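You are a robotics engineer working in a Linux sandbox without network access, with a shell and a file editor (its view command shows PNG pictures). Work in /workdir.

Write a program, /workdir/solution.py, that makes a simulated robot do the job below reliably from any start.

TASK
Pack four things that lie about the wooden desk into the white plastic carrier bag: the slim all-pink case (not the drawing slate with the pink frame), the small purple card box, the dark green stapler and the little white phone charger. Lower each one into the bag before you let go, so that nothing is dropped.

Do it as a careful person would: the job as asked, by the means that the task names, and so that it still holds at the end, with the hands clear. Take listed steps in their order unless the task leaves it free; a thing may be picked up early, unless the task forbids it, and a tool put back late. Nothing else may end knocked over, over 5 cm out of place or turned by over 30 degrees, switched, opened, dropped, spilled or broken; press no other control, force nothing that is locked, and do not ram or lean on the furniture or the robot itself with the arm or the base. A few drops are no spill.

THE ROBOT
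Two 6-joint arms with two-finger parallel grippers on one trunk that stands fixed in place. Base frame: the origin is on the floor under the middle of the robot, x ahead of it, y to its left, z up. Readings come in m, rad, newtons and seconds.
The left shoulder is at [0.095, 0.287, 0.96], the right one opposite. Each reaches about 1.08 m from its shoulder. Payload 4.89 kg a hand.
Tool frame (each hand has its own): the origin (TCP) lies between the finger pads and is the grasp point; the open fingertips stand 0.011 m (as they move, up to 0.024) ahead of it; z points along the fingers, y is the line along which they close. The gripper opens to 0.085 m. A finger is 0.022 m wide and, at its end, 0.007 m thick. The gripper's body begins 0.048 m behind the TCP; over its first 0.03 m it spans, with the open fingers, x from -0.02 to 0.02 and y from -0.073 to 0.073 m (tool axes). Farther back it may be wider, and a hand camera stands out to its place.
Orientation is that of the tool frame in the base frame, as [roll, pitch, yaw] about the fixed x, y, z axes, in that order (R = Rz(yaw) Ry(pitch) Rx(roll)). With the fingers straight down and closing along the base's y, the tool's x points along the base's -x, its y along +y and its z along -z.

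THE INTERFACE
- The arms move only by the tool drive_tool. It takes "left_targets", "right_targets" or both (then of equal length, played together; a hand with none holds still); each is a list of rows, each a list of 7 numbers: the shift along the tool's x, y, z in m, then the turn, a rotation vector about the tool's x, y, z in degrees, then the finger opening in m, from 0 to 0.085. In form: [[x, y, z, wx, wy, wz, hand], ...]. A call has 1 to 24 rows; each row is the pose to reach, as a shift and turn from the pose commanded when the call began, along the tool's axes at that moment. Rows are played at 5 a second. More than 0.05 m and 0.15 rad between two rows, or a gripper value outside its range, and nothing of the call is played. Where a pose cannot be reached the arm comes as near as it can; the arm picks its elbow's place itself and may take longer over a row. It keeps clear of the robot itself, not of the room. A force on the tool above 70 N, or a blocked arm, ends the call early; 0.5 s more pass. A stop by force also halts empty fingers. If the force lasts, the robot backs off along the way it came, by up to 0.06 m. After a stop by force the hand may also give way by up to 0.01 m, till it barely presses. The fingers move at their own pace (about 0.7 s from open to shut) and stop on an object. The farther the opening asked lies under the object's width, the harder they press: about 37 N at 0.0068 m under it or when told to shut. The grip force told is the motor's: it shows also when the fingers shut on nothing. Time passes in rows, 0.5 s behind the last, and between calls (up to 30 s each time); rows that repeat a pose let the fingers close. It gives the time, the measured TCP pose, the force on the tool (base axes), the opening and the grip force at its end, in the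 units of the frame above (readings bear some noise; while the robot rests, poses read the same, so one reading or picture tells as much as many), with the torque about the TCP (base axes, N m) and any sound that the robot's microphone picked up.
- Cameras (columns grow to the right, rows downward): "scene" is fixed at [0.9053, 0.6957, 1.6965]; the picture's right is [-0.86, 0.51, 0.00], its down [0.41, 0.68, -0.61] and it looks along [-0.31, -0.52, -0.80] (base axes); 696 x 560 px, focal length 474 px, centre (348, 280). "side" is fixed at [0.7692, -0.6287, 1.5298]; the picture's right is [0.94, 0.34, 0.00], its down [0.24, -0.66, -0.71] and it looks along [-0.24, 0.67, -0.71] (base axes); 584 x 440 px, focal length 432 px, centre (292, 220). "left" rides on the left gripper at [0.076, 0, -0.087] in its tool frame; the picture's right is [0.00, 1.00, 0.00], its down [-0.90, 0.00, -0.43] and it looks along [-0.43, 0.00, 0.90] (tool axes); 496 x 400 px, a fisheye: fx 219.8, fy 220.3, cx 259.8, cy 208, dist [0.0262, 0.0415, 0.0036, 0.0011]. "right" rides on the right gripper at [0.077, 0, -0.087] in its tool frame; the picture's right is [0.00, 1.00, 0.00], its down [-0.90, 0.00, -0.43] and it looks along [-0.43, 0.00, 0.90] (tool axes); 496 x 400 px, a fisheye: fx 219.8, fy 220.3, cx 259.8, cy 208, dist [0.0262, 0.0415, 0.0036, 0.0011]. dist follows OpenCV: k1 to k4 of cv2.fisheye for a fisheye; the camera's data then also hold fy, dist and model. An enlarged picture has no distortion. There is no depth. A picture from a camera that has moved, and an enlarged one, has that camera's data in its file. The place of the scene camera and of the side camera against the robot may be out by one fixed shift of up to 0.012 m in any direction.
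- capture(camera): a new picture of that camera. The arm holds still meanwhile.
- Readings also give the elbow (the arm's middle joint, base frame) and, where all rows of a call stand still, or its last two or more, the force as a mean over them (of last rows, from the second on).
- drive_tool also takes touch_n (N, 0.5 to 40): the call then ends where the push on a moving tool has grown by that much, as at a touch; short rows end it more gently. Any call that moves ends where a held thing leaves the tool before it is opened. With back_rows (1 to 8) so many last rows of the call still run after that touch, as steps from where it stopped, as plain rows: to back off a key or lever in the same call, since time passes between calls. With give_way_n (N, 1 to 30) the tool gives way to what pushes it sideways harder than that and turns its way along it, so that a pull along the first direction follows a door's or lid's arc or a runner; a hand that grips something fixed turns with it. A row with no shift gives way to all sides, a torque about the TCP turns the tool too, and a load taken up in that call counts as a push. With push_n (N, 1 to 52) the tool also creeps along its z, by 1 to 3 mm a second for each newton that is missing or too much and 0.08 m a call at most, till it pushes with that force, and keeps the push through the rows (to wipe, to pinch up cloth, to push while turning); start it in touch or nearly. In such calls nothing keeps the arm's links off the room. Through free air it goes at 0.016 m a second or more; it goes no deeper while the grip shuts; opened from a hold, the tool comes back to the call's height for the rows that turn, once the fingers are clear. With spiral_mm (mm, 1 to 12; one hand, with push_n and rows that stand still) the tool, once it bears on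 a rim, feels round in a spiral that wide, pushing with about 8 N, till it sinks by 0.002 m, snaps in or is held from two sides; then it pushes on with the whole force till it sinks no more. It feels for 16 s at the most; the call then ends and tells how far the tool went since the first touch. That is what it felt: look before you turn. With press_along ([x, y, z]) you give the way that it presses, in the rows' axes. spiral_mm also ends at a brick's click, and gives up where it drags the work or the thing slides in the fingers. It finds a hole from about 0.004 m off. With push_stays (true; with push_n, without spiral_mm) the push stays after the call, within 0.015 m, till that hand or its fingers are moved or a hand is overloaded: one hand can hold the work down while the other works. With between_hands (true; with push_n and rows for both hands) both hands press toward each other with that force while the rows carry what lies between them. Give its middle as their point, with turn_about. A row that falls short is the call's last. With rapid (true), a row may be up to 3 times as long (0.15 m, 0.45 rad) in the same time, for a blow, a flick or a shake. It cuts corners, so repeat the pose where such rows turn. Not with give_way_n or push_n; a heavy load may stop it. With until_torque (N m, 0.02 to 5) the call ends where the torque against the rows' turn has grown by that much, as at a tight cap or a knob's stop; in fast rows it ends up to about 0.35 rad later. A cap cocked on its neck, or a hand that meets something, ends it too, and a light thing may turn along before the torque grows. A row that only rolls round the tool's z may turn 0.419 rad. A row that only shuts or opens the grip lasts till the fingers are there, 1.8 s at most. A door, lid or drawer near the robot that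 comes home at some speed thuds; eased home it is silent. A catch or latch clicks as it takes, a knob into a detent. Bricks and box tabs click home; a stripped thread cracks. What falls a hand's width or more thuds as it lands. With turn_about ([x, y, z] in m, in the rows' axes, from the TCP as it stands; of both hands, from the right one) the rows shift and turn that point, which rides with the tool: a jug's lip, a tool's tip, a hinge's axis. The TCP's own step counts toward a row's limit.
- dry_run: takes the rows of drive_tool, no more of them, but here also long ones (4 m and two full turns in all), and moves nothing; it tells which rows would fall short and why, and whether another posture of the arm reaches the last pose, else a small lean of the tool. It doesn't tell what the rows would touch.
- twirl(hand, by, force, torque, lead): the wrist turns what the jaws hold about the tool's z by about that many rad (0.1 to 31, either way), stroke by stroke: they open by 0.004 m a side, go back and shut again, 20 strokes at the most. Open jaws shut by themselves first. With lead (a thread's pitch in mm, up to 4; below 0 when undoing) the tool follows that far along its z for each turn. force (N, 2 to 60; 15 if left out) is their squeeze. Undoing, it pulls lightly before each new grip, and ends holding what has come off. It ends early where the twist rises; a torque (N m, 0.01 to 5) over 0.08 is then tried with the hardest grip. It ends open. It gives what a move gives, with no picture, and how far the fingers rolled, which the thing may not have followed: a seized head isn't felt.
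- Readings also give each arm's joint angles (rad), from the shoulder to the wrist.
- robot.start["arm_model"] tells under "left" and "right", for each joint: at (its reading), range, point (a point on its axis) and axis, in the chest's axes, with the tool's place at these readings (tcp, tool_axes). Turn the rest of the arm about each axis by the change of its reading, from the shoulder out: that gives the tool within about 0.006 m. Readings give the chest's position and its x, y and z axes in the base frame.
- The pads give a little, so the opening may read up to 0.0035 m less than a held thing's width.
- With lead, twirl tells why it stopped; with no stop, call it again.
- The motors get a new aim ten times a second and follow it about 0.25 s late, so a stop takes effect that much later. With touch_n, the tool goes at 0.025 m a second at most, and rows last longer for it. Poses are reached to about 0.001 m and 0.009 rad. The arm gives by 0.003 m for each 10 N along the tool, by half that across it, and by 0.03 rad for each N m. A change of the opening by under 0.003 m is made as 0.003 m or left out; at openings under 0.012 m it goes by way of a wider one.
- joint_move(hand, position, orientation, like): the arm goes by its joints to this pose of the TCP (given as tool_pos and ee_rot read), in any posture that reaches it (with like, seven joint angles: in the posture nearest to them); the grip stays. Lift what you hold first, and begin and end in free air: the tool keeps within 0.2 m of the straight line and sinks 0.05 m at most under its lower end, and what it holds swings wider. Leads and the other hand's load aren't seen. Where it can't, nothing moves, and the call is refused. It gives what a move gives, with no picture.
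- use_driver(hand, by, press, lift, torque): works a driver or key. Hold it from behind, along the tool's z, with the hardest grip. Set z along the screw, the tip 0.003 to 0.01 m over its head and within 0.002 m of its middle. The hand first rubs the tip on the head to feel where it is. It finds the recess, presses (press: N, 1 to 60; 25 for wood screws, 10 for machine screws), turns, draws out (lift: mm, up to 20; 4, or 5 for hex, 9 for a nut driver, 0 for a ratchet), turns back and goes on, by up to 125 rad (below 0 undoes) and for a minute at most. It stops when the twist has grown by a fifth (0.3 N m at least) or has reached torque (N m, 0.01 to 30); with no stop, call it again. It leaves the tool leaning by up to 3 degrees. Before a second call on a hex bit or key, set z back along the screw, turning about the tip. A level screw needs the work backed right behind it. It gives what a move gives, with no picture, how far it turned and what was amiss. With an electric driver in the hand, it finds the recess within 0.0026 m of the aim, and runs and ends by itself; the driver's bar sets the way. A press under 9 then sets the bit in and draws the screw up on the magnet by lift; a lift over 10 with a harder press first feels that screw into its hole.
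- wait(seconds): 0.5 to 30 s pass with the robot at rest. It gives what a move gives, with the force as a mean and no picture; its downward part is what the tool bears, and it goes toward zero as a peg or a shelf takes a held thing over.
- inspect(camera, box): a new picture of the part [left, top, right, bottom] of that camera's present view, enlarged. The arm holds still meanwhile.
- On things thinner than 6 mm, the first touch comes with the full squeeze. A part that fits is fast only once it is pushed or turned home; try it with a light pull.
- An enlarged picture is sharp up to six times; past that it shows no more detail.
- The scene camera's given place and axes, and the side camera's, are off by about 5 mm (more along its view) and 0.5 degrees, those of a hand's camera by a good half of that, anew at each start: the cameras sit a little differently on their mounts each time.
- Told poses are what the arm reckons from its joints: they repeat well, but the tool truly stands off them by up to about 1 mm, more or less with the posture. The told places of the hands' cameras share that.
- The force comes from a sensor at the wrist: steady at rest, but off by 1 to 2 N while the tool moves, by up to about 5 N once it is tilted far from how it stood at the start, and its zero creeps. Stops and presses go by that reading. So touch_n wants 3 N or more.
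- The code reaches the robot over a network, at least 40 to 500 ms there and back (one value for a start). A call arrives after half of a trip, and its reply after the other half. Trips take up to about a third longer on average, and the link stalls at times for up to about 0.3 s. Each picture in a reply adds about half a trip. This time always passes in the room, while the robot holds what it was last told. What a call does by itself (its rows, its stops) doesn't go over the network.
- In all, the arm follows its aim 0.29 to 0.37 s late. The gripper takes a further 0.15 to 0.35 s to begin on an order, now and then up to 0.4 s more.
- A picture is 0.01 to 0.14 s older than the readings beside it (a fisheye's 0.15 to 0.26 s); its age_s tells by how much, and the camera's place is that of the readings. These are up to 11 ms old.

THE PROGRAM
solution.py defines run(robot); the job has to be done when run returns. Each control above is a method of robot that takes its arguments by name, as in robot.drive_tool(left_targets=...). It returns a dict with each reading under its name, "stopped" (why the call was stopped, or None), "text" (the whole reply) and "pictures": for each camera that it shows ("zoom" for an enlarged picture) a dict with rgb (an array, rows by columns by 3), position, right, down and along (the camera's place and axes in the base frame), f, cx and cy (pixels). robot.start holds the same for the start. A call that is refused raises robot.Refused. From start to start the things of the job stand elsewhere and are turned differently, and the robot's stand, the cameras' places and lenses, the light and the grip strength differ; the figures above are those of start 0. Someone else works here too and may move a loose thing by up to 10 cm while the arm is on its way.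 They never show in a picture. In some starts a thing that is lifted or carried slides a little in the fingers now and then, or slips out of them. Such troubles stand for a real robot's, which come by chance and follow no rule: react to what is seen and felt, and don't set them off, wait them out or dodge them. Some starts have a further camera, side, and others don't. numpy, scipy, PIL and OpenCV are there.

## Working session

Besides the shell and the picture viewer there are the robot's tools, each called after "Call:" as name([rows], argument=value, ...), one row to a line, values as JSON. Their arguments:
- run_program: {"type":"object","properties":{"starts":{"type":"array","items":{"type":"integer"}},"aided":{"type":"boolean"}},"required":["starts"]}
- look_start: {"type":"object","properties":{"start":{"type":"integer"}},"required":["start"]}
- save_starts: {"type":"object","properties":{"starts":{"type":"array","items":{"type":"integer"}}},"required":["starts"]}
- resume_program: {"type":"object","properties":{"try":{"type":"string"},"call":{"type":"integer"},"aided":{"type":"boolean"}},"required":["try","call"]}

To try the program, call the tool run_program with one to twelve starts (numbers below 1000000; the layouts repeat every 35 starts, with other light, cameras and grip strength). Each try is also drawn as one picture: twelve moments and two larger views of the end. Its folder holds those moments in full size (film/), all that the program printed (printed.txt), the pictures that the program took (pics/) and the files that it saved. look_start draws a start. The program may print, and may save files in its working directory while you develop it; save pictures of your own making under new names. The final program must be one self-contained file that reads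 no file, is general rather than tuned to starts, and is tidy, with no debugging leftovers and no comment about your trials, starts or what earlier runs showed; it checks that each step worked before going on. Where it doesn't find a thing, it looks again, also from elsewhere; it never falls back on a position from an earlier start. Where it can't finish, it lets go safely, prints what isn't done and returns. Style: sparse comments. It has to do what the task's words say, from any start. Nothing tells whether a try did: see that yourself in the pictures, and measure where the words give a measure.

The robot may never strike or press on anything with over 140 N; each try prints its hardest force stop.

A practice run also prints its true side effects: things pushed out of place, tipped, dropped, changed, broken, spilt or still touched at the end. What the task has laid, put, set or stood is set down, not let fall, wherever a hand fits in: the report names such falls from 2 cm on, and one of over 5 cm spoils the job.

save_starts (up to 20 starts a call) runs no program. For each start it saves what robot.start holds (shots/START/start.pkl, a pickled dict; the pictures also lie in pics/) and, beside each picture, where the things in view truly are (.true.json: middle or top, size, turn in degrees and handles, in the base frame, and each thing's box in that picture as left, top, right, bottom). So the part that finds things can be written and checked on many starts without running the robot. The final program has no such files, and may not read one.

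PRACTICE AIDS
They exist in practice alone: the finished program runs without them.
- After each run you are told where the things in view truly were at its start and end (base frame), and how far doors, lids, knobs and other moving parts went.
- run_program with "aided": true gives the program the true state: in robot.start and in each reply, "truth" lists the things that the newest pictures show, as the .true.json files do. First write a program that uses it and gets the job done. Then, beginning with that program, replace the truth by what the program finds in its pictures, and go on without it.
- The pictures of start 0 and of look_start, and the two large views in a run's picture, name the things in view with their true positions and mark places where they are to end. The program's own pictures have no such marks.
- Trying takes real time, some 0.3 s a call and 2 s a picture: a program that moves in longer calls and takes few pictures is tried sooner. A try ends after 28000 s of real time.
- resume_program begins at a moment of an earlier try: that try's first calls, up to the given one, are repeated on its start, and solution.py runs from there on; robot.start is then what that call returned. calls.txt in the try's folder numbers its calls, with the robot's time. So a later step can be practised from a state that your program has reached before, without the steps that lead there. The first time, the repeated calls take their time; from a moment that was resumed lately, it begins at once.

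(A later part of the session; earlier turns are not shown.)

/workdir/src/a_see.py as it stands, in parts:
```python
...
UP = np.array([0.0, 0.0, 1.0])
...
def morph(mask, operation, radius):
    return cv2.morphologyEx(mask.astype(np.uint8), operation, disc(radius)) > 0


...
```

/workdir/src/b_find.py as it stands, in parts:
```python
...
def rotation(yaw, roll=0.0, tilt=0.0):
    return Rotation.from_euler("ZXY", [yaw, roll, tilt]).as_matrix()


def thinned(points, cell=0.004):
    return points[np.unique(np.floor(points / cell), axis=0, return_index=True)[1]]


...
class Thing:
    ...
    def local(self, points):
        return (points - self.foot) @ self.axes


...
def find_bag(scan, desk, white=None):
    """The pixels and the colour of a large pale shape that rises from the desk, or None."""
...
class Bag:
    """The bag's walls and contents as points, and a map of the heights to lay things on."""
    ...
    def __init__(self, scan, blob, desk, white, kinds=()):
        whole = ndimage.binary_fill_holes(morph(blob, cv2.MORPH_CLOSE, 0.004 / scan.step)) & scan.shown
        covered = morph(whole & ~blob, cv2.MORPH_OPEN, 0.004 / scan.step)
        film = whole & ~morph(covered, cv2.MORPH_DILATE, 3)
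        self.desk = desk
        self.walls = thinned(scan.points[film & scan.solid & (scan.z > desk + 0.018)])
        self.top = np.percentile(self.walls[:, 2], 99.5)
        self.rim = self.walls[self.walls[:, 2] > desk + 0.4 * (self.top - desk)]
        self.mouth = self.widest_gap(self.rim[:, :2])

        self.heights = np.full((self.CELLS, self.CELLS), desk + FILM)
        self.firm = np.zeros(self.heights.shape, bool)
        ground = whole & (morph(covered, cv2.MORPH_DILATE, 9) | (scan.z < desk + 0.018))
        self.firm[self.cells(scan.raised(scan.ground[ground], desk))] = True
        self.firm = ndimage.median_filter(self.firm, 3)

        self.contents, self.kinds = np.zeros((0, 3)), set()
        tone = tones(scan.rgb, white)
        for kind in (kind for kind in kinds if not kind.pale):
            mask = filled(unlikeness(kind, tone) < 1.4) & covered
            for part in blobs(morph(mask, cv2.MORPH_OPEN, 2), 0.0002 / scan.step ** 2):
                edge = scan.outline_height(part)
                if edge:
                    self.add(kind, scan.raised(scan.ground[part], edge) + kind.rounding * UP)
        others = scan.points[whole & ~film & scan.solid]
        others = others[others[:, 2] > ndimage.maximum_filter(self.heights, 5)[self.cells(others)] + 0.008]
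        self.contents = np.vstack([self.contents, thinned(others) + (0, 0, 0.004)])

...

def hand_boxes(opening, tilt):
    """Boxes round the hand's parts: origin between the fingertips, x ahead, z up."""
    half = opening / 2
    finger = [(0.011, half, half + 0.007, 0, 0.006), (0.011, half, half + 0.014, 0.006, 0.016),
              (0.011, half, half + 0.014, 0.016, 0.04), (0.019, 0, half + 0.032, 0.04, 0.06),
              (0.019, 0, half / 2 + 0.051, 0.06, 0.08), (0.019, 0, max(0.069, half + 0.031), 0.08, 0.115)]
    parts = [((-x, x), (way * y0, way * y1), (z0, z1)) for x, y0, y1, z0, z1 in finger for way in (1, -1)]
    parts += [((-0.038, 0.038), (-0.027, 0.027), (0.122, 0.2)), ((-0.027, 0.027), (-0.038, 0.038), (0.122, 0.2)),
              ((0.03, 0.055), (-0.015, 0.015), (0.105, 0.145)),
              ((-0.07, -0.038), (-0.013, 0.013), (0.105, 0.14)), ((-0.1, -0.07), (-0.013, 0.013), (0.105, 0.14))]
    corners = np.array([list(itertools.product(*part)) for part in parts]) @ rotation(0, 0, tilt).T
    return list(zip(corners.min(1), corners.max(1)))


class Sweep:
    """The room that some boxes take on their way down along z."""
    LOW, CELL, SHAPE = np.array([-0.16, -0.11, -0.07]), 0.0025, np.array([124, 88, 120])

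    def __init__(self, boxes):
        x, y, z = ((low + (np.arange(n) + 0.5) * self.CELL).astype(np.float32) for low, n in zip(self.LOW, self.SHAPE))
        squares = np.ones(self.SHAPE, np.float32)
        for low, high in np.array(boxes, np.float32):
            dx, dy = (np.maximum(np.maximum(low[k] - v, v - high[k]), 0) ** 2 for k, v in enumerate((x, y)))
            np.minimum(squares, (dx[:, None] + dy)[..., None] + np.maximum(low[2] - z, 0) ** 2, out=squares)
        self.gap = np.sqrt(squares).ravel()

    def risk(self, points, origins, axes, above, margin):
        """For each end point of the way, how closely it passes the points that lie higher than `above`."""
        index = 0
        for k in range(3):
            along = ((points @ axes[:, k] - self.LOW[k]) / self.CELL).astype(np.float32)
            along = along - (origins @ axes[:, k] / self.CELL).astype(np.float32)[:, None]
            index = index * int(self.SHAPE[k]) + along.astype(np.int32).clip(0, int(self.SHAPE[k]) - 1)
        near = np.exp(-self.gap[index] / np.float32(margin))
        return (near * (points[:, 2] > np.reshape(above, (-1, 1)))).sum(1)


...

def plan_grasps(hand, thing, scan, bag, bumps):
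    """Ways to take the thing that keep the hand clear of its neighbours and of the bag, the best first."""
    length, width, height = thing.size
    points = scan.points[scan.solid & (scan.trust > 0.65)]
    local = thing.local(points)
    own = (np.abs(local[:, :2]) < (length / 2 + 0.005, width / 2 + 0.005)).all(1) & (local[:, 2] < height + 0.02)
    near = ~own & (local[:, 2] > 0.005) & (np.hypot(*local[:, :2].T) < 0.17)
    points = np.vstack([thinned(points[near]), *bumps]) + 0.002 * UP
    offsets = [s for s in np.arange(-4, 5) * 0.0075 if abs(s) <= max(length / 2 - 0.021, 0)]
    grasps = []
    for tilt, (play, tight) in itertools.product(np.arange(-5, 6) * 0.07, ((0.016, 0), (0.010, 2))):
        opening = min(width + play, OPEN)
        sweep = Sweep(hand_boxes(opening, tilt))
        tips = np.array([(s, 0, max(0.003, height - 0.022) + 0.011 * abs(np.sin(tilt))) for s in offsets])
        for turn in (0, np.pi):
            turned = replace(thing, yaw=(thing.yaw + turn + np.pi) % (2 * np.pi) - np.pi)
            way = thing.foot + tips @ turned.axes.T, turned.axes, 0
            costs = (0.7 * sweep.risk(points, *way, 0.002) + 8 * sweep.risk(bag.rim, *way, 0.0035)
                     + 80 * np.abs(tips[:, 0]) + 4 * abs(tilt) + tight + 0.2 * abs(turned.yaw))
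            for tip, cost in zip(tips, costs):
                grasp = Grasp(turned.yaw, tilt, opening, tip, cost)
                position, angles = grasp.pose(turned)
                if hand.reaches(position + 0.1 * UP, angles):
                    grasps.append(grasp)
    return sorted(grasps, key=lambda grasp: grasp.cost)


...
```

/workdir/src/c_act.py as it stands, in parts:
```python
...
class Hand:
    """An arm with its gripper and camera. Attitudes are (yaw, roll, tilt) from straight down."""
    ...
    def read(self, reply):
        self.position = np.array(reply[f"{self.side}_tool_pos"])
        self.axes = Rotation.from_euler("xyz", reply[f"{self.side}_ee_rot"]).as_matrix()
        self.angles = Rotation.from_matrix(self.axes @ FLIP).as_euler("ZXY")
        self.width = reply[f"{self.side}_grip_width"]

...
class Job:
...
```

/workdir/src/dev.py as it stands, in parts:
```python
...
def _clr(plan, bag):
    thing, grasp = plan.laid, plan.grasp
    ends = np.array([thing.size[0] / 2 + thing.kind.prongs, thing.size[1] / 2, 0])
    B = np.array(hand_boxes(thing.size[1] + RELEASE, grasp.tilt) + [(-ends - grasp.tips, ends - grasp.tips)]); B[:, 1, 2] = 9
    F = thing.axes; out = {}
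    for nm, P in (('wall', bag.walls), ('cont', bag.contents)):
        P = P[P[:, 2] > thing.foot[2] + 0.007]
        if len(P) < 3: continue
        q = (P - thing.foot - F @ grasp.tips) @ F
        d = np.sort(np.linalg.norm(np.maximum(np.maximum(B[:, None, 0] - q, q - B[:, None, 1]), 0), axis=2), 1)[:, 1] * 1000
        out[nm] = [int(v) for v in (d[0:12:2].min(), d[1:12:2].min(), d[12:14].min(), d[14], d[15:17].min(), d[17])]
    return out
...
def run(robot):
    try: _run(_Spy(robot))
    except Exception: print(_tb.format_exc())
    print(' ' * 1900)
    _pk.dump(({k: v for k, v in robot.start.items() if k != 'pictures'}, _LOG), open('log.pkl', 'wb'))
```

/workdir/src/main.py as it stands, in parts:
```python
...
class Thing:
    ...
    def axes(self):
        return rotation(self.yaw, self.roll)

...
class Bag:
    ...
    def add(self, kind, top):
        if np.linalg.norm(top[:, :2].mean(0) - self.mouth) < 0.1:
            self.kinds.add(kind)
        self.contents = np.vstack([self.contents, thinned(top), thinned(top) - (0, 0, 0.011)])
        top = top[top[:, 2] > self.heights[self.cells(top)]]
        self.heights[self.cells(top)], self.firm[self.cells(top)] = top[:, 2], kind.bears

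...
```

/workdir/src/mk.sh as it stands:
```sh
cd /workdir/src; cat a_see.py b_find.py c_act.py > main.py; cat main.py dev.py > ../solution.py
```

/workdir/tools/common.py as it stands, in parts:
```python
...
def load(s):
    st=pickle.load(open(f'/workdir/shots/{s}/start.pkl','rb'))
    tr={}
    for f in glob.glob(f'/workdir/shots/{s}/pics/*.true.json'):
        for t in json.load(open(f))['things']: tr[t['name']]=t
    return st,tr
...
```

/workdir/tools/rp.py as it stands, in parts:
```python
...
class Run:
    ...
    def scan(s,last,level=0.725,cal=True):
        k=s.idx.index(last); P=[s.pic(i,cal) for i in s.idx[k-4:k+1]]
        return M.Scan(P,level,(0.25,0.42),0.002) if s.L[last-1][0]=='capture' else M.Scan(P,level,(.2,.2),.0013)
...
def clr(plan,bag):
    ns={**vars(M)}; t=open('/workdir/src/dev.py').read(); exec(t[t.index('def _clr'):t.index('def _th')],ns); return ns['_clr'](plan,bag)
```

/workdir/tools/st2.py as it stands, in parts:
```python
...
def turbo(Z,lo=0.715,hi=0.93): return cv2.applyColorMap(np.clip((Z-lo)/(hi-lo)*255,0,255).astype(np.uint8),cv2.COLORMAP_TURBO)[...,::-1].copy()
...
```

View /workdir/viz/a.png

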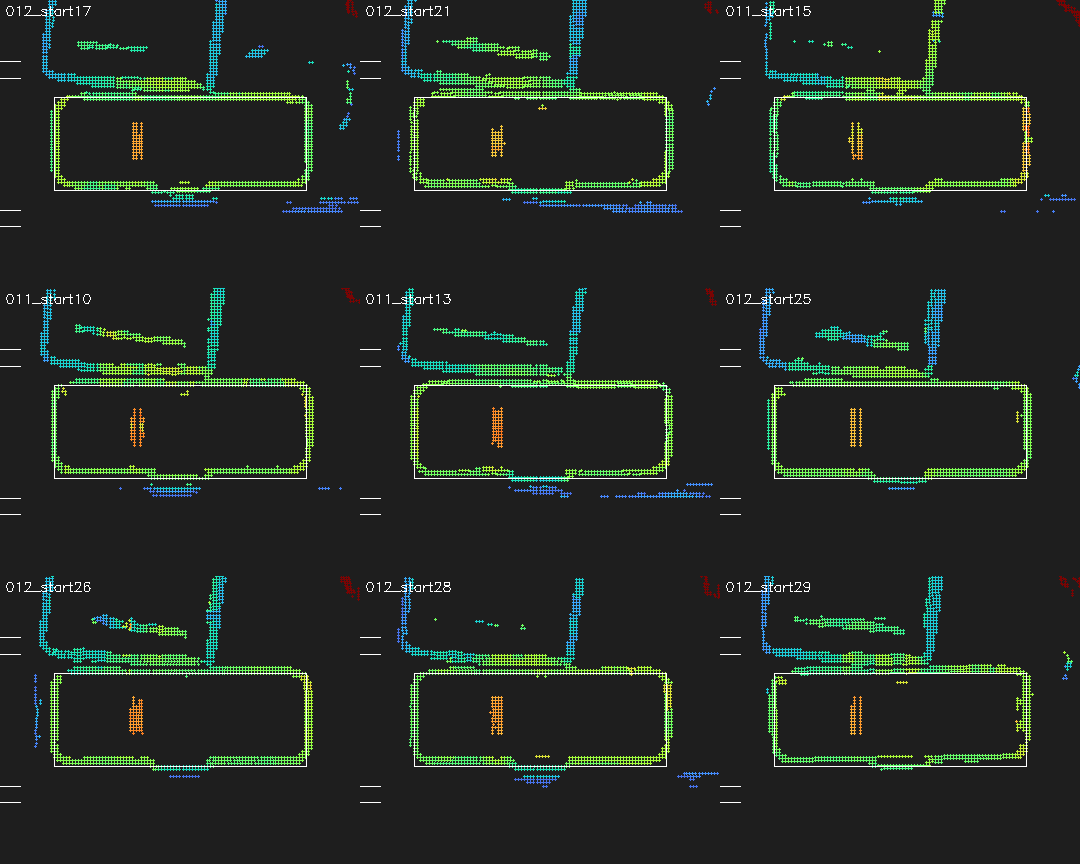

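```bash
cd /workdir && python - <<'EOF'
import re
p='src/b_find.py'; s=open(p).read()
old=s[s.index("    points = scan.points[scan.solid & (scan.trust > 0.65)]"):s.index("    offsets = [s for s in")]
new='''    points = np.vstack([neighbours(thing, scan), *bumps]) + 0.002 * UP
'''
s=s.replace(old,new)
s=s.replace('''def plan_grasps(hand, thing, scan, bag, bumps):''','''def neighbours(thing, scan):
    """Points on whatever stands round the thing, also on the plain faces between its edges."""
    length, width, height = thing.size
    x, y, z = np.moveaxis(thing.local(scan.points), -1, 0)
    own = (np.abs(x) < length / 2 + 0.005) & (np.abs(y) < width / 2 + 0.005) & (z < height + 0.02)
    near = ~own & (z > 0.005) & (np.hypot(x, y) < 0.17)
    edges = near & scan.solid & (scan.trust > 0.65)
    faces = near & morph(edges, cv2.MORPH_CLOSE, 0.009 / scan.step) & (z < height + 0.01)
    return thinned(scan.points[edges | faces])


def plan_grasps(hand, thing, scan, bag, bumps):''')
s=s.replace("self.walls = thinned(scan.points[film & scan.solid & (scan.z > desk + 0.018)])","self.walls = thinned(scan.points[film & scan.solid & (scan.z > desk + 0.025)])")
open(p,'w').write(s)
EOF
sh src/mk.sh; cd tools; cat > t23.py <<'EOF'
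from rp import *
import pickle
kn=sys.argv[1]
for name in sys.argv[2:] or sorted(os.path.basename(f)[:-4] for f in glob.glob('/workdir/cache/*.pkl')):
    r=Run(name)
    d=[e for e in pickle.load(open(f'/workdir/cache/{name}.pkl','rb')) if e['kind'].startswith(kn)][0]
    sc,th=d['scan'],d['thing']; bs=d['bagscan']; w=d['bagwhite']
    bag=M.Bag(bs,M.find_bag(bs,.725,w)[0],.725,w,M.KINDS)
    G=M.plan_grasps(r.hands[d['hand']],th,sc,bag,[])
    best={}
    for g in G:
        o=round(g.tips[0]*1000*np.sign(np.sin(g.yaw)if kn[0]=='p' else 1))
        if o not in best: best[o]=g
    print(name,' '.join(f'{o}:{best[o].cost:.0f}' for o in sorted(best)),'| best',f'{G[0].yaw:.2f} {G[0].tilt:.2f} {G[0].opening:.3f} {G[0].tips[0]}')
EOF
python t23.py pink & python t23.py char > /tmp/b.txt; wait; cat /tmp/b.txt
```

```text
011_start10 -30:36 -22:35 -15:32 -8:31 0:31 8:25 15:19 22:10 30:4 | best 1.57 0.00 0.055 0.03
011_start11 -30:33 -22:31 -15:28 -8:30 0:31 8:29 15:22 22:14 30:8 | best 1.57 0.00 0.049 0.03
011_start12 -30:38 -22:34 -15:31 -8:25 0:21 8:18 15:13 22:10 30:4 | best 1.57 0.00 0.055 0.03
011_start13 -30:34 -22:30 -15:26 -8:24 0:25 8:22 15:18 22:11 30:7 | best 1.57 -0.07 0.055 0.03
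011_start14 -30:38 -22:34 -15:26 -8:21 0:22 8:22 15:19 22:14 30:4 | best 1.57 0.00 0.055 0.03
011_start15 -30:34 -22:29 -15:21 -8:13 0:12 8:8 15:8 22:6 30:4 | best 1.57 0.00 0.055 0.03
012_start16 -30:36 -22:33 -15:32 -8:28 0:26 8:19 15:13 22:7 30:4 | best 1.57 -0.07 0.055 0.03
012_start17 -30:32 -22:27 -15:23 -8:16 0:12 8:15 15:17 22:17 30:13 | best 1.57 0.00 0.055 0.0
012_start18 -30:30 -22:29 -15:26 -8:23 0:23 8:19 15:15 22:9 30:4 | best 1.57 -0.07 0.055 0.03
012_start19 -30:39 -22:36 -15:34 -8:28 0:27 8:25 15:19 22:13 30:5 | best 1.57 -0.07 0.055 0.03
012_start21 -30:35 -22:33 -15:29 -8:24 0:25 8:26 15:22 22:17 30:10 | best 1.57 0.00 0.055 0.03
012_start22 -30:29 -22:30 -15:32 -8:31 0:33 8:29 15:21 22:13 30:5 | best 1.57 0.00 0.055 0.03
012_start23 -30:38 -22:37 -15:36 -8:33 0:31 8:27 15:19 22:11 30:4 | best 1.57 0.00 0.055 0.03
012_start25 -30:28 -22:32 -15:31 -8:28 0:29 8:23 15:16 22:10 30:4 | best 1.57 0.00 0.055 0.03
012_start26 -30:40 -22:37 -15:31 -8:23 0:23 8:23 15:18 22:12 30:5 | best 1.57 0.00 0.055 0.03
012_start27 -30:34 -22:31 -15:31 -8:30 0:28 8:24 15:16 22:11 30:4 | best 1.57 0.00 0.055 0.03
012_start28 -30:35 -22:37 -15:36 -8:33 0:28 8:21 15:15 22:9 30:4 | best 1.57 0.00 0.055 0.03
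012_start29 -30:35 -22:34 -15:33 -8:29 0:26 8:21 15:14 22:9 30:4 | best 1.59 -0.07 0.055 0.03
011_start10 0:0 | best 0.32 0.00 0.050 0.0
011_start11 0:10 | best 0.08 -0.28 0.044 0.0
011_start12 0:24 | best 0.09 -0.28 0.044 0.0
011_start13 0:29 | best 0.08 -0.07 0.044 0.0
011_start14 0:2 | best -0.46 -0.07 0.050 0.0
011_start15 0:36 | best 0.09 -0.21 0.044 0.0
012_start16 0:0 | best 0.15 0.00 0.050 0.0
012_start17 0:0 | best -0.22 0.00 0.050 0.0
012_start18 0:5 | best 0.08 -0.21 0.050 0.0
012_start19 0:28 | best 0.08 -0.14 0.044 0.0
012_start21 0:21 | best 0.09 -0.28 0.044 0.0
012_start22 0:1 | best -0.43 0.00 0.050 0.0
012_start23 0:4 | best 0.08 -0.28 0.050 0.0
012_start25 0:30 | best 0.09 -0.14 0.044 0.0
012_start26 0:11 | best 0.00 -0.21 0.050 0.0
012_start27 0:7 | best 0.08 -0.21 0.044 0.0
012_start28 0:28 | best 0.08 -0.28 0.044 0.0
012_start29 0:4 | best 0.09 -0.28 0.050 0.0
```

```bash
cd /workdir/tools && cat > t22.py <<'EOF'
from rp import *
import pickle
from dataclasses import replace
tiles=[]
for a in sys.argv[1:]:
    name,kn=a.split(':')
    d=[e for e in pickle.load(open(f'/workdir/cache/{name}.pkl','rb')) if e['kind'].startswith(kn)][0]
    sc,th=d['scan'],d['thing']; 
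    th=replace(th,yaw=(th.yaw+np.pi/4)%np.pi-np.pi/4)
    p=M.neighbours(th,sc); q=th.local(p); k=(np.abs(q[:,0])<.075)&(np.abs(q[:,1])<.06)&(q[:,2]>.004); q=q[k]
    S=2400; 
    gy,gx=np.mgrid[:int(.12*S),:int(.15*S)]; g=np.stack([gx/S-.075,gy/S-.06,0*gx+.012],-1)@th.axes.T+th.foot
    gg=sc.eye+(g-sc.eye)*(sc.eye[2]-sc.level)/(sc.eye[2]-g[...,2:]); ij=((gg[...,:2]-sc.ground[0,0,:2])/sc.step).astype(np.float32)
    im=np.clip((cv2.remap(sc.rgb,ij[...,1],ij[...,0],1)/d['white'])**.6*170,0,255).astype(np.uint8)
    for x,y,z in q[np.argsort(q[:,2])]:
        c=turbo(np.array([[z]]),lo=0,hi=.03)[0,0]; cv2.circle(im,(int((x+.075)*S),int((y+.06)*S)),2,[int(v) for v in c],-1)
    l,w,h=th.size
    cv2.rectangle(im,(int((.075-l/2)*S),int((.06-w/2)*S)),(int((.075+l/2)*S),int((.06+w/2)*S)),(255,255,255),1)
    for s in (1,-1):
        cv2.rectangle(im,(int((.075-.011)*S),int((.06+s*(w/2+.008))*S)),(int((.075+.011)*S),int((.06+s*(w/2+.015))*S)),(0,0,0))
    cv2.putText(im,name,(5,15),0,.45,(255,255,255)); tiles.append(im)
while len(tiles)%3: tiles.append(tiles[0]*0)
cv2.imwrite('/workdir/viz/a.png',np.vstack([np.hstack(tiles[i:i+3]) for i in range(0,len(tiles),3)])[...,::-1])
EOF
python t22.py 012_start17:pink 011_start15:pink 012_start21:pink 011_start15:ch 011_start13:ch 012_start25:ch 012_start28:ch 012_start19:ch 012_start29:ch
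```

```text
(no output)
```

View /workdir/viz/a.png

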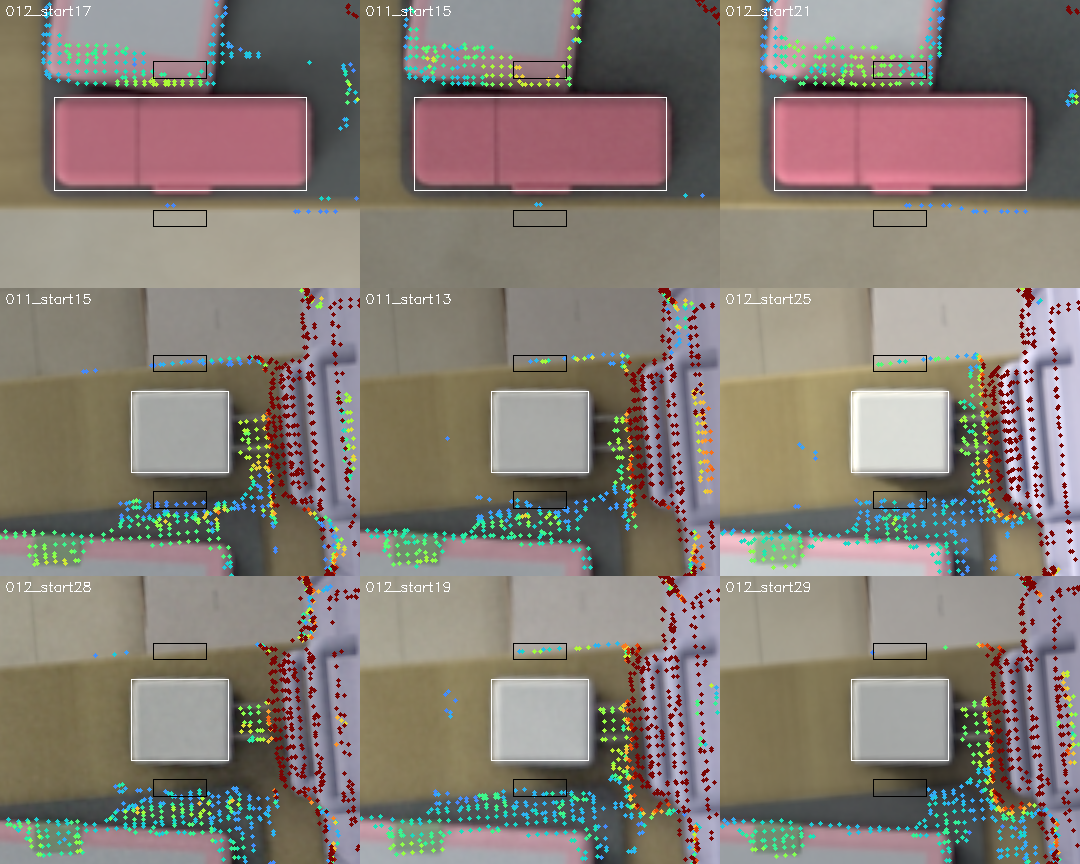

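```bash
cd /workdir && python - <<'EOF'
p='src/b_find.py'; s=open(p).read()
a=s.index("def hand_boxes"); b=s.index("class Sweep")
s=s[:a]+'''def hand_boxes(opening, tilt):
    """Boxes round the hand and the space between its fingers: origin between the tips, x ahead, z up."""
    half = opening / 2
    spans = [(0.011, half + 0.007, 0, 0.006), (0.011, half + 0.014, 0.006, 0.016), (0.011, half + 0.014, 0.016, 0.04),
             (0.019, half + 0.032, 0.04, 0.06), (0.019, half / 2 + 0.051, 0.06, 0.08),
             (0.019, max(0.069, half + 0.031), 0.08, 0.115), (0.038, 0.027, 0.122, 0.2), (0.027, 0.038, 0.122, 0.2)]
    parts = [((-x, x), (-y, y), (low, high)) for x, y, low, high in spans]
    parts += [((0.03, 0.055), (-0.015, 0.015), (0.105, 0.145)),
              ((-0.07, -0.038), (-0.013, 0.013), (0.105, 0.14)), ((-0.1, -0.07), (-0.013, 0.013), (0.105, 0.14))]
    corners = np.array([list(itertools.product(*part)) for part in parts]) @ rotation(0, 0, tilt).T
    return list(zip(corners.min(1), corners.max(1)))


'''+s[b:]
a=s.index("def neighbours"); b=s.index("def plan_grasps")
s=s[:a]+'''def neighbours(thing, scan):
    """Points on whatever stands round the thing, also on the plain faces between its edges."""
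    length, width, height = thing.size
    x, y, z = np.moveaxis(thing.local(scan.points), -1, 0)
    own = (np.abs(x) < length / 2 + 0.004) & (np.abs(y) < width / 2 + 0.004) & (z < height + 0.02)
    near = ~own & (z > 0.008) & (np.hypot(x, y) < 0.17)
    edges = near & scan.solid & (scan.trust > 0.65)
    faces = near & morph(edges, cv2.MORPH_CLOSE, 0.009 / scan.step) & (z < height + 0.01)
    return thinned(scan.points[edges | faces])


'''+s[b:]
open(p,'w').write(s)
p='src/dev.py'; s=open(p).read()
s=s.replace("""        d = np.sort(np.linalg.norm(np.maximum(np.maximum(B[:, None, 0] - q, q - B[:, None, 1]), 0), axis=2), 1)[:, 1] * 1000
        out[nm] = [int(v) for v in (d[0:12:2].min(), d[1:12:2].min(), d[12:14].min(), d[14], d[15:17].min(), d[17])]""",
"""        D = np.linalg.norm(np.maximum(np.maximum(B[:, None, 0] - q, q - B[:, None, 1]), 0), axis=2) * 1000
        d = np.sort(D, 1)[:, 1]; l, r = (np.sort(np.where(m, D, 999), 1)[:6, 1].min() for m in (q[:, 1] > 0, q[:, 1] < 0))
        out[nm] = [int(v) for v in (l, r, d[6:8].min(), d[8], d[9:11].min(), d[11])]""")
open(p,'w').write(s)
EOF
sh src/mk.sh; cd tools; python t23.py pink & python t23.py char > /tmp/b.txt; wait; cat /tmp/b.txt
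```

```text
011_start10 -30:39 -22:40 -15:37 -8:37 0:36 8:28 15:20 22:11 30:4 | best 1.57 0.00 0.055 0.03
011_start11 -30:35 -22:34 -15:34 -8:38 0:37 8:32 15:21 22:12 30:5 | best 1.57 0.00 0.055 0.03
011_start12 -30:39 -22:35 -15:33 -8:29 0:25 8:21 15:14 22:10 30:4 | best 1.57 0.00 0.055 0.03
011_start13 -30:37 -22:34 -15:32 -8:31 0:31 8:27 15:21 22:11 30:4 | best 1.57 -0.07 0.055 0.03
011_start14 -30:41 -22:40 -15:33 -8:28 0:28 8:26 15:22 22:14 30:4 | best 1.57 0.00 0.055 0.03
011_start15 -30:33 -22:30 -15:26 -8:20 0:19 8:13 15:11 22:7 30:4 | best 1.57 0.00 0.055 0.03
012_start16 -30:43 -22:42 -15:41 -8:37 0:35 8:25 15:16 22:7 30:4 | best 1.57 -0.07 0.055 0.03
012_start17 -30:35 -22:32 -15:29 -8:23 0:20 8:19 15:16 22:13 30:7 | best 1.57 0.00 0.055 0.03
012_start18 -30:34 -22:33 -15:31 -8:28 0:27 8:21 15:17 22:9 30:4 | best 1.57 -0.07 0.055 0.03
012_start19 -30:45 -22:42 -15:42 -8:33 0:32 8:27 15:20 22:14 30:6 | best 1.57 -0.07 0.055 0.03
012_start21 -30:36 -22:34 -15:33 -8:28 0:28 8:24 15:17 22:10 30:5 | best 1.57 -0.07 0.055 0.03
012_start22 -30:33 -22:34 -15:34 -8:34 0:37 8:32 15:23 22:14 30:5 | best 1.57 0.00 0.055 0.03
012_start23 -30:39 -22:38 -15:37 -8:35 0:34 8:27 15:19 22:11 30:4 | best 1.57 0.00 0.055 0.03
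012_start25 -30:32 -22:37 -15:34 -8:31 0:32 8:24 15:15 22:7 30:3 | best 1.57 0.00 0.055 0.03
012_start26 -30:43 -22:40 -15:36 -8:29 0:26 8:25 15:18 22:11 30:5 | best 1.57 0.00 0.055 0.03
012_start27 -30:35 -22:35 -15:35 -8:32 0:27 8:20 15:12 22:6 30:4 | best 1.57 -0.07 0.055 0.03
012_start28 -30:37 -22:38 -15:40 -8:38 0:30 8:19 15:12 22:7 30:4 | best 1.57 -0.07 0.055 0.03
012_start29 -30:39 -22:38 -15:38 -8:35 0:32 8:26 15:16 22:10 30:4 | best 1.59 -0.07 0.055 0.03
011_start10 0:0 | best 0.32 0.00 0.050 0.0
011_start11 0:5 | best 0.08 -0.21 0.050 0.0
011_start12 0:8 | best 0.09 -0.21 0.050 0.0
011_start13 0:7 | best 0.08 -0.21 0.050 0.0
011_start14 0:2 | best -0.46 -0.07 0.050 0.0
011_start15 0:5 | best 0.09 -0.21 0.050 0.0
012_start16 0:0 | best 0.15 0.00 0.050 0.0
012_start17 0:0 | best -0.22 0.00 0.050 0.0
012_start18 0:3 | best 0.08 -0.21 0.050 0.0
012_start19 0:13 | best 0.08 -0.21 0.044 0.0
012_start21 0:10 | best 0.09 -0.21 0.050 0.0
012_start22 0:0 | best -0.43 0.00 0.050 0.0
012_start23 0:2 | best 0.08 -0.28 0.050 0.0
012_start25 0:12 | best 0.09 -0.21 0.050 0.0
012_start26 0:10 | best 0.00 -0.28 0.050 0.0
012_start27 0:2 | best 0.08 -0.21 0.050 0.0
012_start28 0:7 | best 0.08 -0.21 0.044 0.0
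012_start29 0:2 | best 0.09 -0.21 0.050 0.0
```

```bash
cd /workdir && for r in runs/01[012]_*; do echo -n "$(basename $r) "; grep -E "plan_packing|look_into_bag" $r/printed.txt | tail -3 | sed -E 's/.*plan_packing grasp (.*) open.*tips (\[[^]]*\]).*spot (.*) cost.*risk/\1 \2 | \3 risk/; s/.*look_into_bag mouth (.*) walls.*TRUE (\[[^]]*\]).*/\1/' | tr '\n' ' ' | sed "s/'//g; s/, / /g; s/0\././g" ; echo; done
```

```text
010_start2 [.693 .023] top .916 yaw -1.57 tilt -.1 [-.0075 .0 .0188] | [.715 .074 .754] yaw .30 roll .35 risk 1.9 clr {wall: [10 14 35 28 53 12] cont: [50 19 98 104 89 24]} [.691 .023] top .916 
010_start3 [.596 .078] top .916 yaw 1.57 tilt .0 [-.015 .0 .018] | [.618 .122 .75] yaw .30 roll .28 risk 14.6 clr {wall: [13 14 36 29 59 9] cont: [53 16 47 30 95 13]} [.573 .057] top .874 
010_start4 [.657 .054] top .860 yaw 1.60 tilt .0 [-.015 .0 .018] | [.68 .058 .752] yaw .60 roll -.14 risk 215.3 clr {wall: [1 1 37 29 59 0] cont: [1 19 51 36 85 0]} [.67 .064] top .863 
010_start5 [.626 .015] top .853 yaw 1.46 tilt .0 [-.0075 .0 .018] | [.644 .039 .732] yaw -.60 roll .35 risk 36.5 clr {wall: [5 3 39 23 35 0] cont: [0 0 47 39 62 0]} [.624 .016] top .853 
010_start7 yaw -.32 tilt .0 [.0 .0 .003] | [.677 .011 .756] yaw -.60 roll -.07 risk 56.0 clr {wall: [10 8 26 31 18 6] cont: [2 0 84 87 69 0]} [.649 .029] top .919 yaw -.27 tilt .2 [.0 .0 .0053] | [.677 .01 .755] yaw .60 roll -.21 risk 21.9 clr {wall: [6 0 1 0 67 10] cont: [0 19 83 66 86 0]} 
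010_start8 [.652 .027] top .923 yaw 1.57 tilt .0 [-.0075 .0 .018] | [.668 .073 .756] yaw .45 roll .28 risk 14.5 clr {wall: [13 18 32 18 61 9] cont: [56 21 104 115 97 17]} [.648 .026] top .919 
011_start10 yaw -1.57 tilt -.1 [.0 .0 .0188] | [.618 .071 .752] yaw .30 roll .28 risk 16.3 clr {wall: [12 13 37 23 49 7] cont: [59 29 105 116 95 30]} yaw 1.51 tilt -.1 [.0 .0 .0188] | [.618 .071 .752] yaw .30 roll .28 risk 16.3 clr {wall: [12 13 37 23 49 7] cont: [59 29 105 116 95 30]} [.597 .025] top .917 
011_start11 [.597 .025] top .917 yaw -1.45 tilt .0 [-.0075 .0 .018] | [.618 .063 .752] yaw .00 roll .28 risk 1.3 clr {wall: [14 12 39 32 49 7] cont: [53 11 104 102 97 27]} [.588 .03] top .917 
011_start12 [.644 .077] top .918 yaw -1.57 tilt .0 [.0 .0 .018] | [.668 .115 .754] yaw .00 roll .28 risk 12.1 clr {wall: [12 14 41 29 50 10] cont: [57 15 108 102 101 32]} [.645 .077] top .919 
011_start13 [.649 .031] top .920 yaw 1.57 tilt .0 [-.015 .0 .018] | [.671 .068 .753] yaw .30 roll .21 risk 18.4 clr {wall: [10 18 33 30 58 7] cont: [55 13 85 66 100 20]} [.65 .029] top .920 
011_start14 [.593 .025] top .916 yaw 1.57 tilt -.1 [-.0075 .0 .0195] | [.621 .072 .752] yaw .45 roll .28 risk 7.6 clr {wall: [14 12 38 29 49 10] cont: [50 23 103 111 85 15]} [.589 .022] top .909 
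011_start15 [.651 .075] top .922 yaw 1.50 tilt -.1 [.0 .0 .0195] | [.667 .121 .754] yaw .45 roll .28 risk 15.9 clr {wall: [14 12 40 24 46 7] cont: [54 19 101 107 86 18]} [.648 .071] top .920 
012_start16 [.646 .022] top .914 yaw -1.11 tilt .0 [-.015 .0 .018] | [.679 .077 .752] yaw .60 roll .28 risk 11.4 clr {wall: [11 9 25 13 66 10] cont: [61 43 106 127 97 30]} [.652 .02] top .884 
012_start17 [.596 .027] top .915 yaw -1.57 tilt .0 [.0 .0 .018] | [.617 .065 .752] yaw .00 roll .28 risk 1.2 clr {wall: [13 13 41 27 47 6] cont: [57 18 104 105 95 24]} [.595 .028] top .920 
012_start18 [.691 .027] top .918 yaw -1.71 tilt -.3 [.0 .0 .021] | [.719 .079 .752] yaw .30 roll .35 risk 1.7 clr {wall: [11 12 41 41 27 10] cont: [57 18 89 104 67 22]} [.691 .029] top .919 
012_start19 [.595 .024] top .918 yaw -.07 tilt .0 [-.0075 .0 .018] | [.617 .074 .753] yaw .30 roll .28 risk 28.1 clr {wall: [9 16 34 21 55 5] cont: [58 20 105 105 99 28]} [.597 .022] top .922 
012_start21 [.642 .024] top .918 yaw .56 tilt .0 [.0 .0 .018] | [.66 .064 .753] yaw .00 roll .28 risk 18.2 clr {wall: [9 13 40 32 49 6] cont: [58 17 106 101 98 35]} [.64 .023] top .921 
012_start22 [.6 .031] top .919 yaw 1.57 tilt .0 [-.0075 .0 .018] | [.617 .068 .752] yaw .30 roll .21 risk 14.3 clr {wall: [10 17 33 26 55 9] cont: [54 16 108 112 97 12]} [.596 .03] top .922 
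012_start23 [.639 .021] top .909 yaw 1.25 tilt .0 [-.0075 .0 .018] | [.667 .063 .754] yaw -.15 roll .35 risk 48.8 clr {wall: [18 22 24 19 49 3] cont: [52 14 100 93 103 31]} [.633 .013] top .893 
012_start25 [.645 .025] top .919 yaw -1.57 tilt -.1 [.0075 .0 .0188] | [.659 .062 .734] yaw .30 roll .21 risk 18.7 clr {wall: [6 9 37 23 31 9] cont: [31 0 71 80 53 1]} [.629 .028] top .909 
012_start26 [.656 .082] top .920 yaw 1.57 tilt .0 [-.015 .0 .018] | [.673 .119 .753] yaw .30 roll .21 risk 15.8 clr {wall: [10 18 33 29 54 8] cont: [56 13 110 108 103 15]} [.651 .077] top .918 
012_start27 [.646 .025] top .920 yaw -1.57 tilt -.1 [-.0075 .0 .0195] | [.672 .072 .754] yaw .30 roll .28 risk 13.5 clr {wall: [13 15 39 33 40 8] cont: [54 20 87 107 87 18]} [.645 .026] top .919 
012_start28 [.698 .023] top .919 yaw -1.53 tilt .0 [-.0075 .0 .018] | [.718 .073 .755] yaw .30 roll .28 risk 16.3 clr {wall: [11 16 36 19 54 6] cont: [57 17 102 105 99 29]} [.699 .025] top .920 
012_start29 [.649 .025] top .918 yaw -1.33 tilt .0 [-.015 .0 .018] | [.672 .072 .752] yaw .30 roll .28 risk 11.0 clr {wall: [13 19 37 31 51 9] cont: [51 12 106 103 97 21]} [.65 .027] top .920 
```

```bash
cd /workdir && cat > src/fault.py <<'EOF'


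# ================= development: emulated slips and slides =================
import random as _rnd
_F = {'rows': None, 'done': set(), 'rng': None}
def _rng(job):
    if _F['rng'] is None: _F['rng'] = _rnd.Random(int(abs(job.hands['left'].lens_error[0]) * 1e7))
    return _F['rng']
_pick0, _play0 = Job.pick, Hand.play
def _pick(job, hand, thing, grasp, bumps):
    g = _rng(job); _F['rows'] = None
    fault = None if thing.kind in _F['done'] else g.choice(['slip', 'slip', 'slide', None, None])
    tips = grasp.tips.copy(); d = np.zeros(3)
    if fault == 'slide':
        d = np.array([g.uniform(-.008, .008), 0, g.uniform(.003, .008)]); grasp.tips = tips + d
    ok = _pick0(job, hand, thing, grasp, bumps)
    grasp.tips = grasp.tips - d
    if ok:
        _F['done'].add(thing.kind)
        if fault == 'slip': _F['rows'] = g.randint(1, 17)
        if fault: print('  FAULT', fault, thing.kind.name, _F['rows'], d.round(4))
    return ok
def _play(hand, rows, **o):
    if _F['rows'] is None or hand.grip > 0.001: return _play0(hand, rows, **o)
    if 'touch_n' in o: _F['rows'] = 0
    if _F['rows'] > len(rows):
        _F['rows'] -= len(rows); return _play0(hand, rows, **o)
    if _F['rows']: _play0(hand, rows[:_F['rows']], **o)
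    _F['rows'] = None; hand.grip = min(hand.width + 0.006, 0.085); _play0(hand, [[0] * 6] * 3); hand.grip = 0.0; _play0(hand, [[0] * 6])
    print('  FAULT dropped at', hand.position.round(3))
    return 'the held thing left the tool'
Job.pick, Hand.play = _pick, _play
EOF
cat > src/mkf.sh <<'EOF'
cd /workdir/src; cat a_see.py b_find.py c_act.py > main.py; cat main.py fault.py dev.py > ../solution.py
EOF
sed -i "s/^    print(' ' \* 1900)$//" src/dev.py; sh src/mkf.sh; python -c "import ast;ast.parse(open('solution.py').read())"
```

```text
(no output)
```

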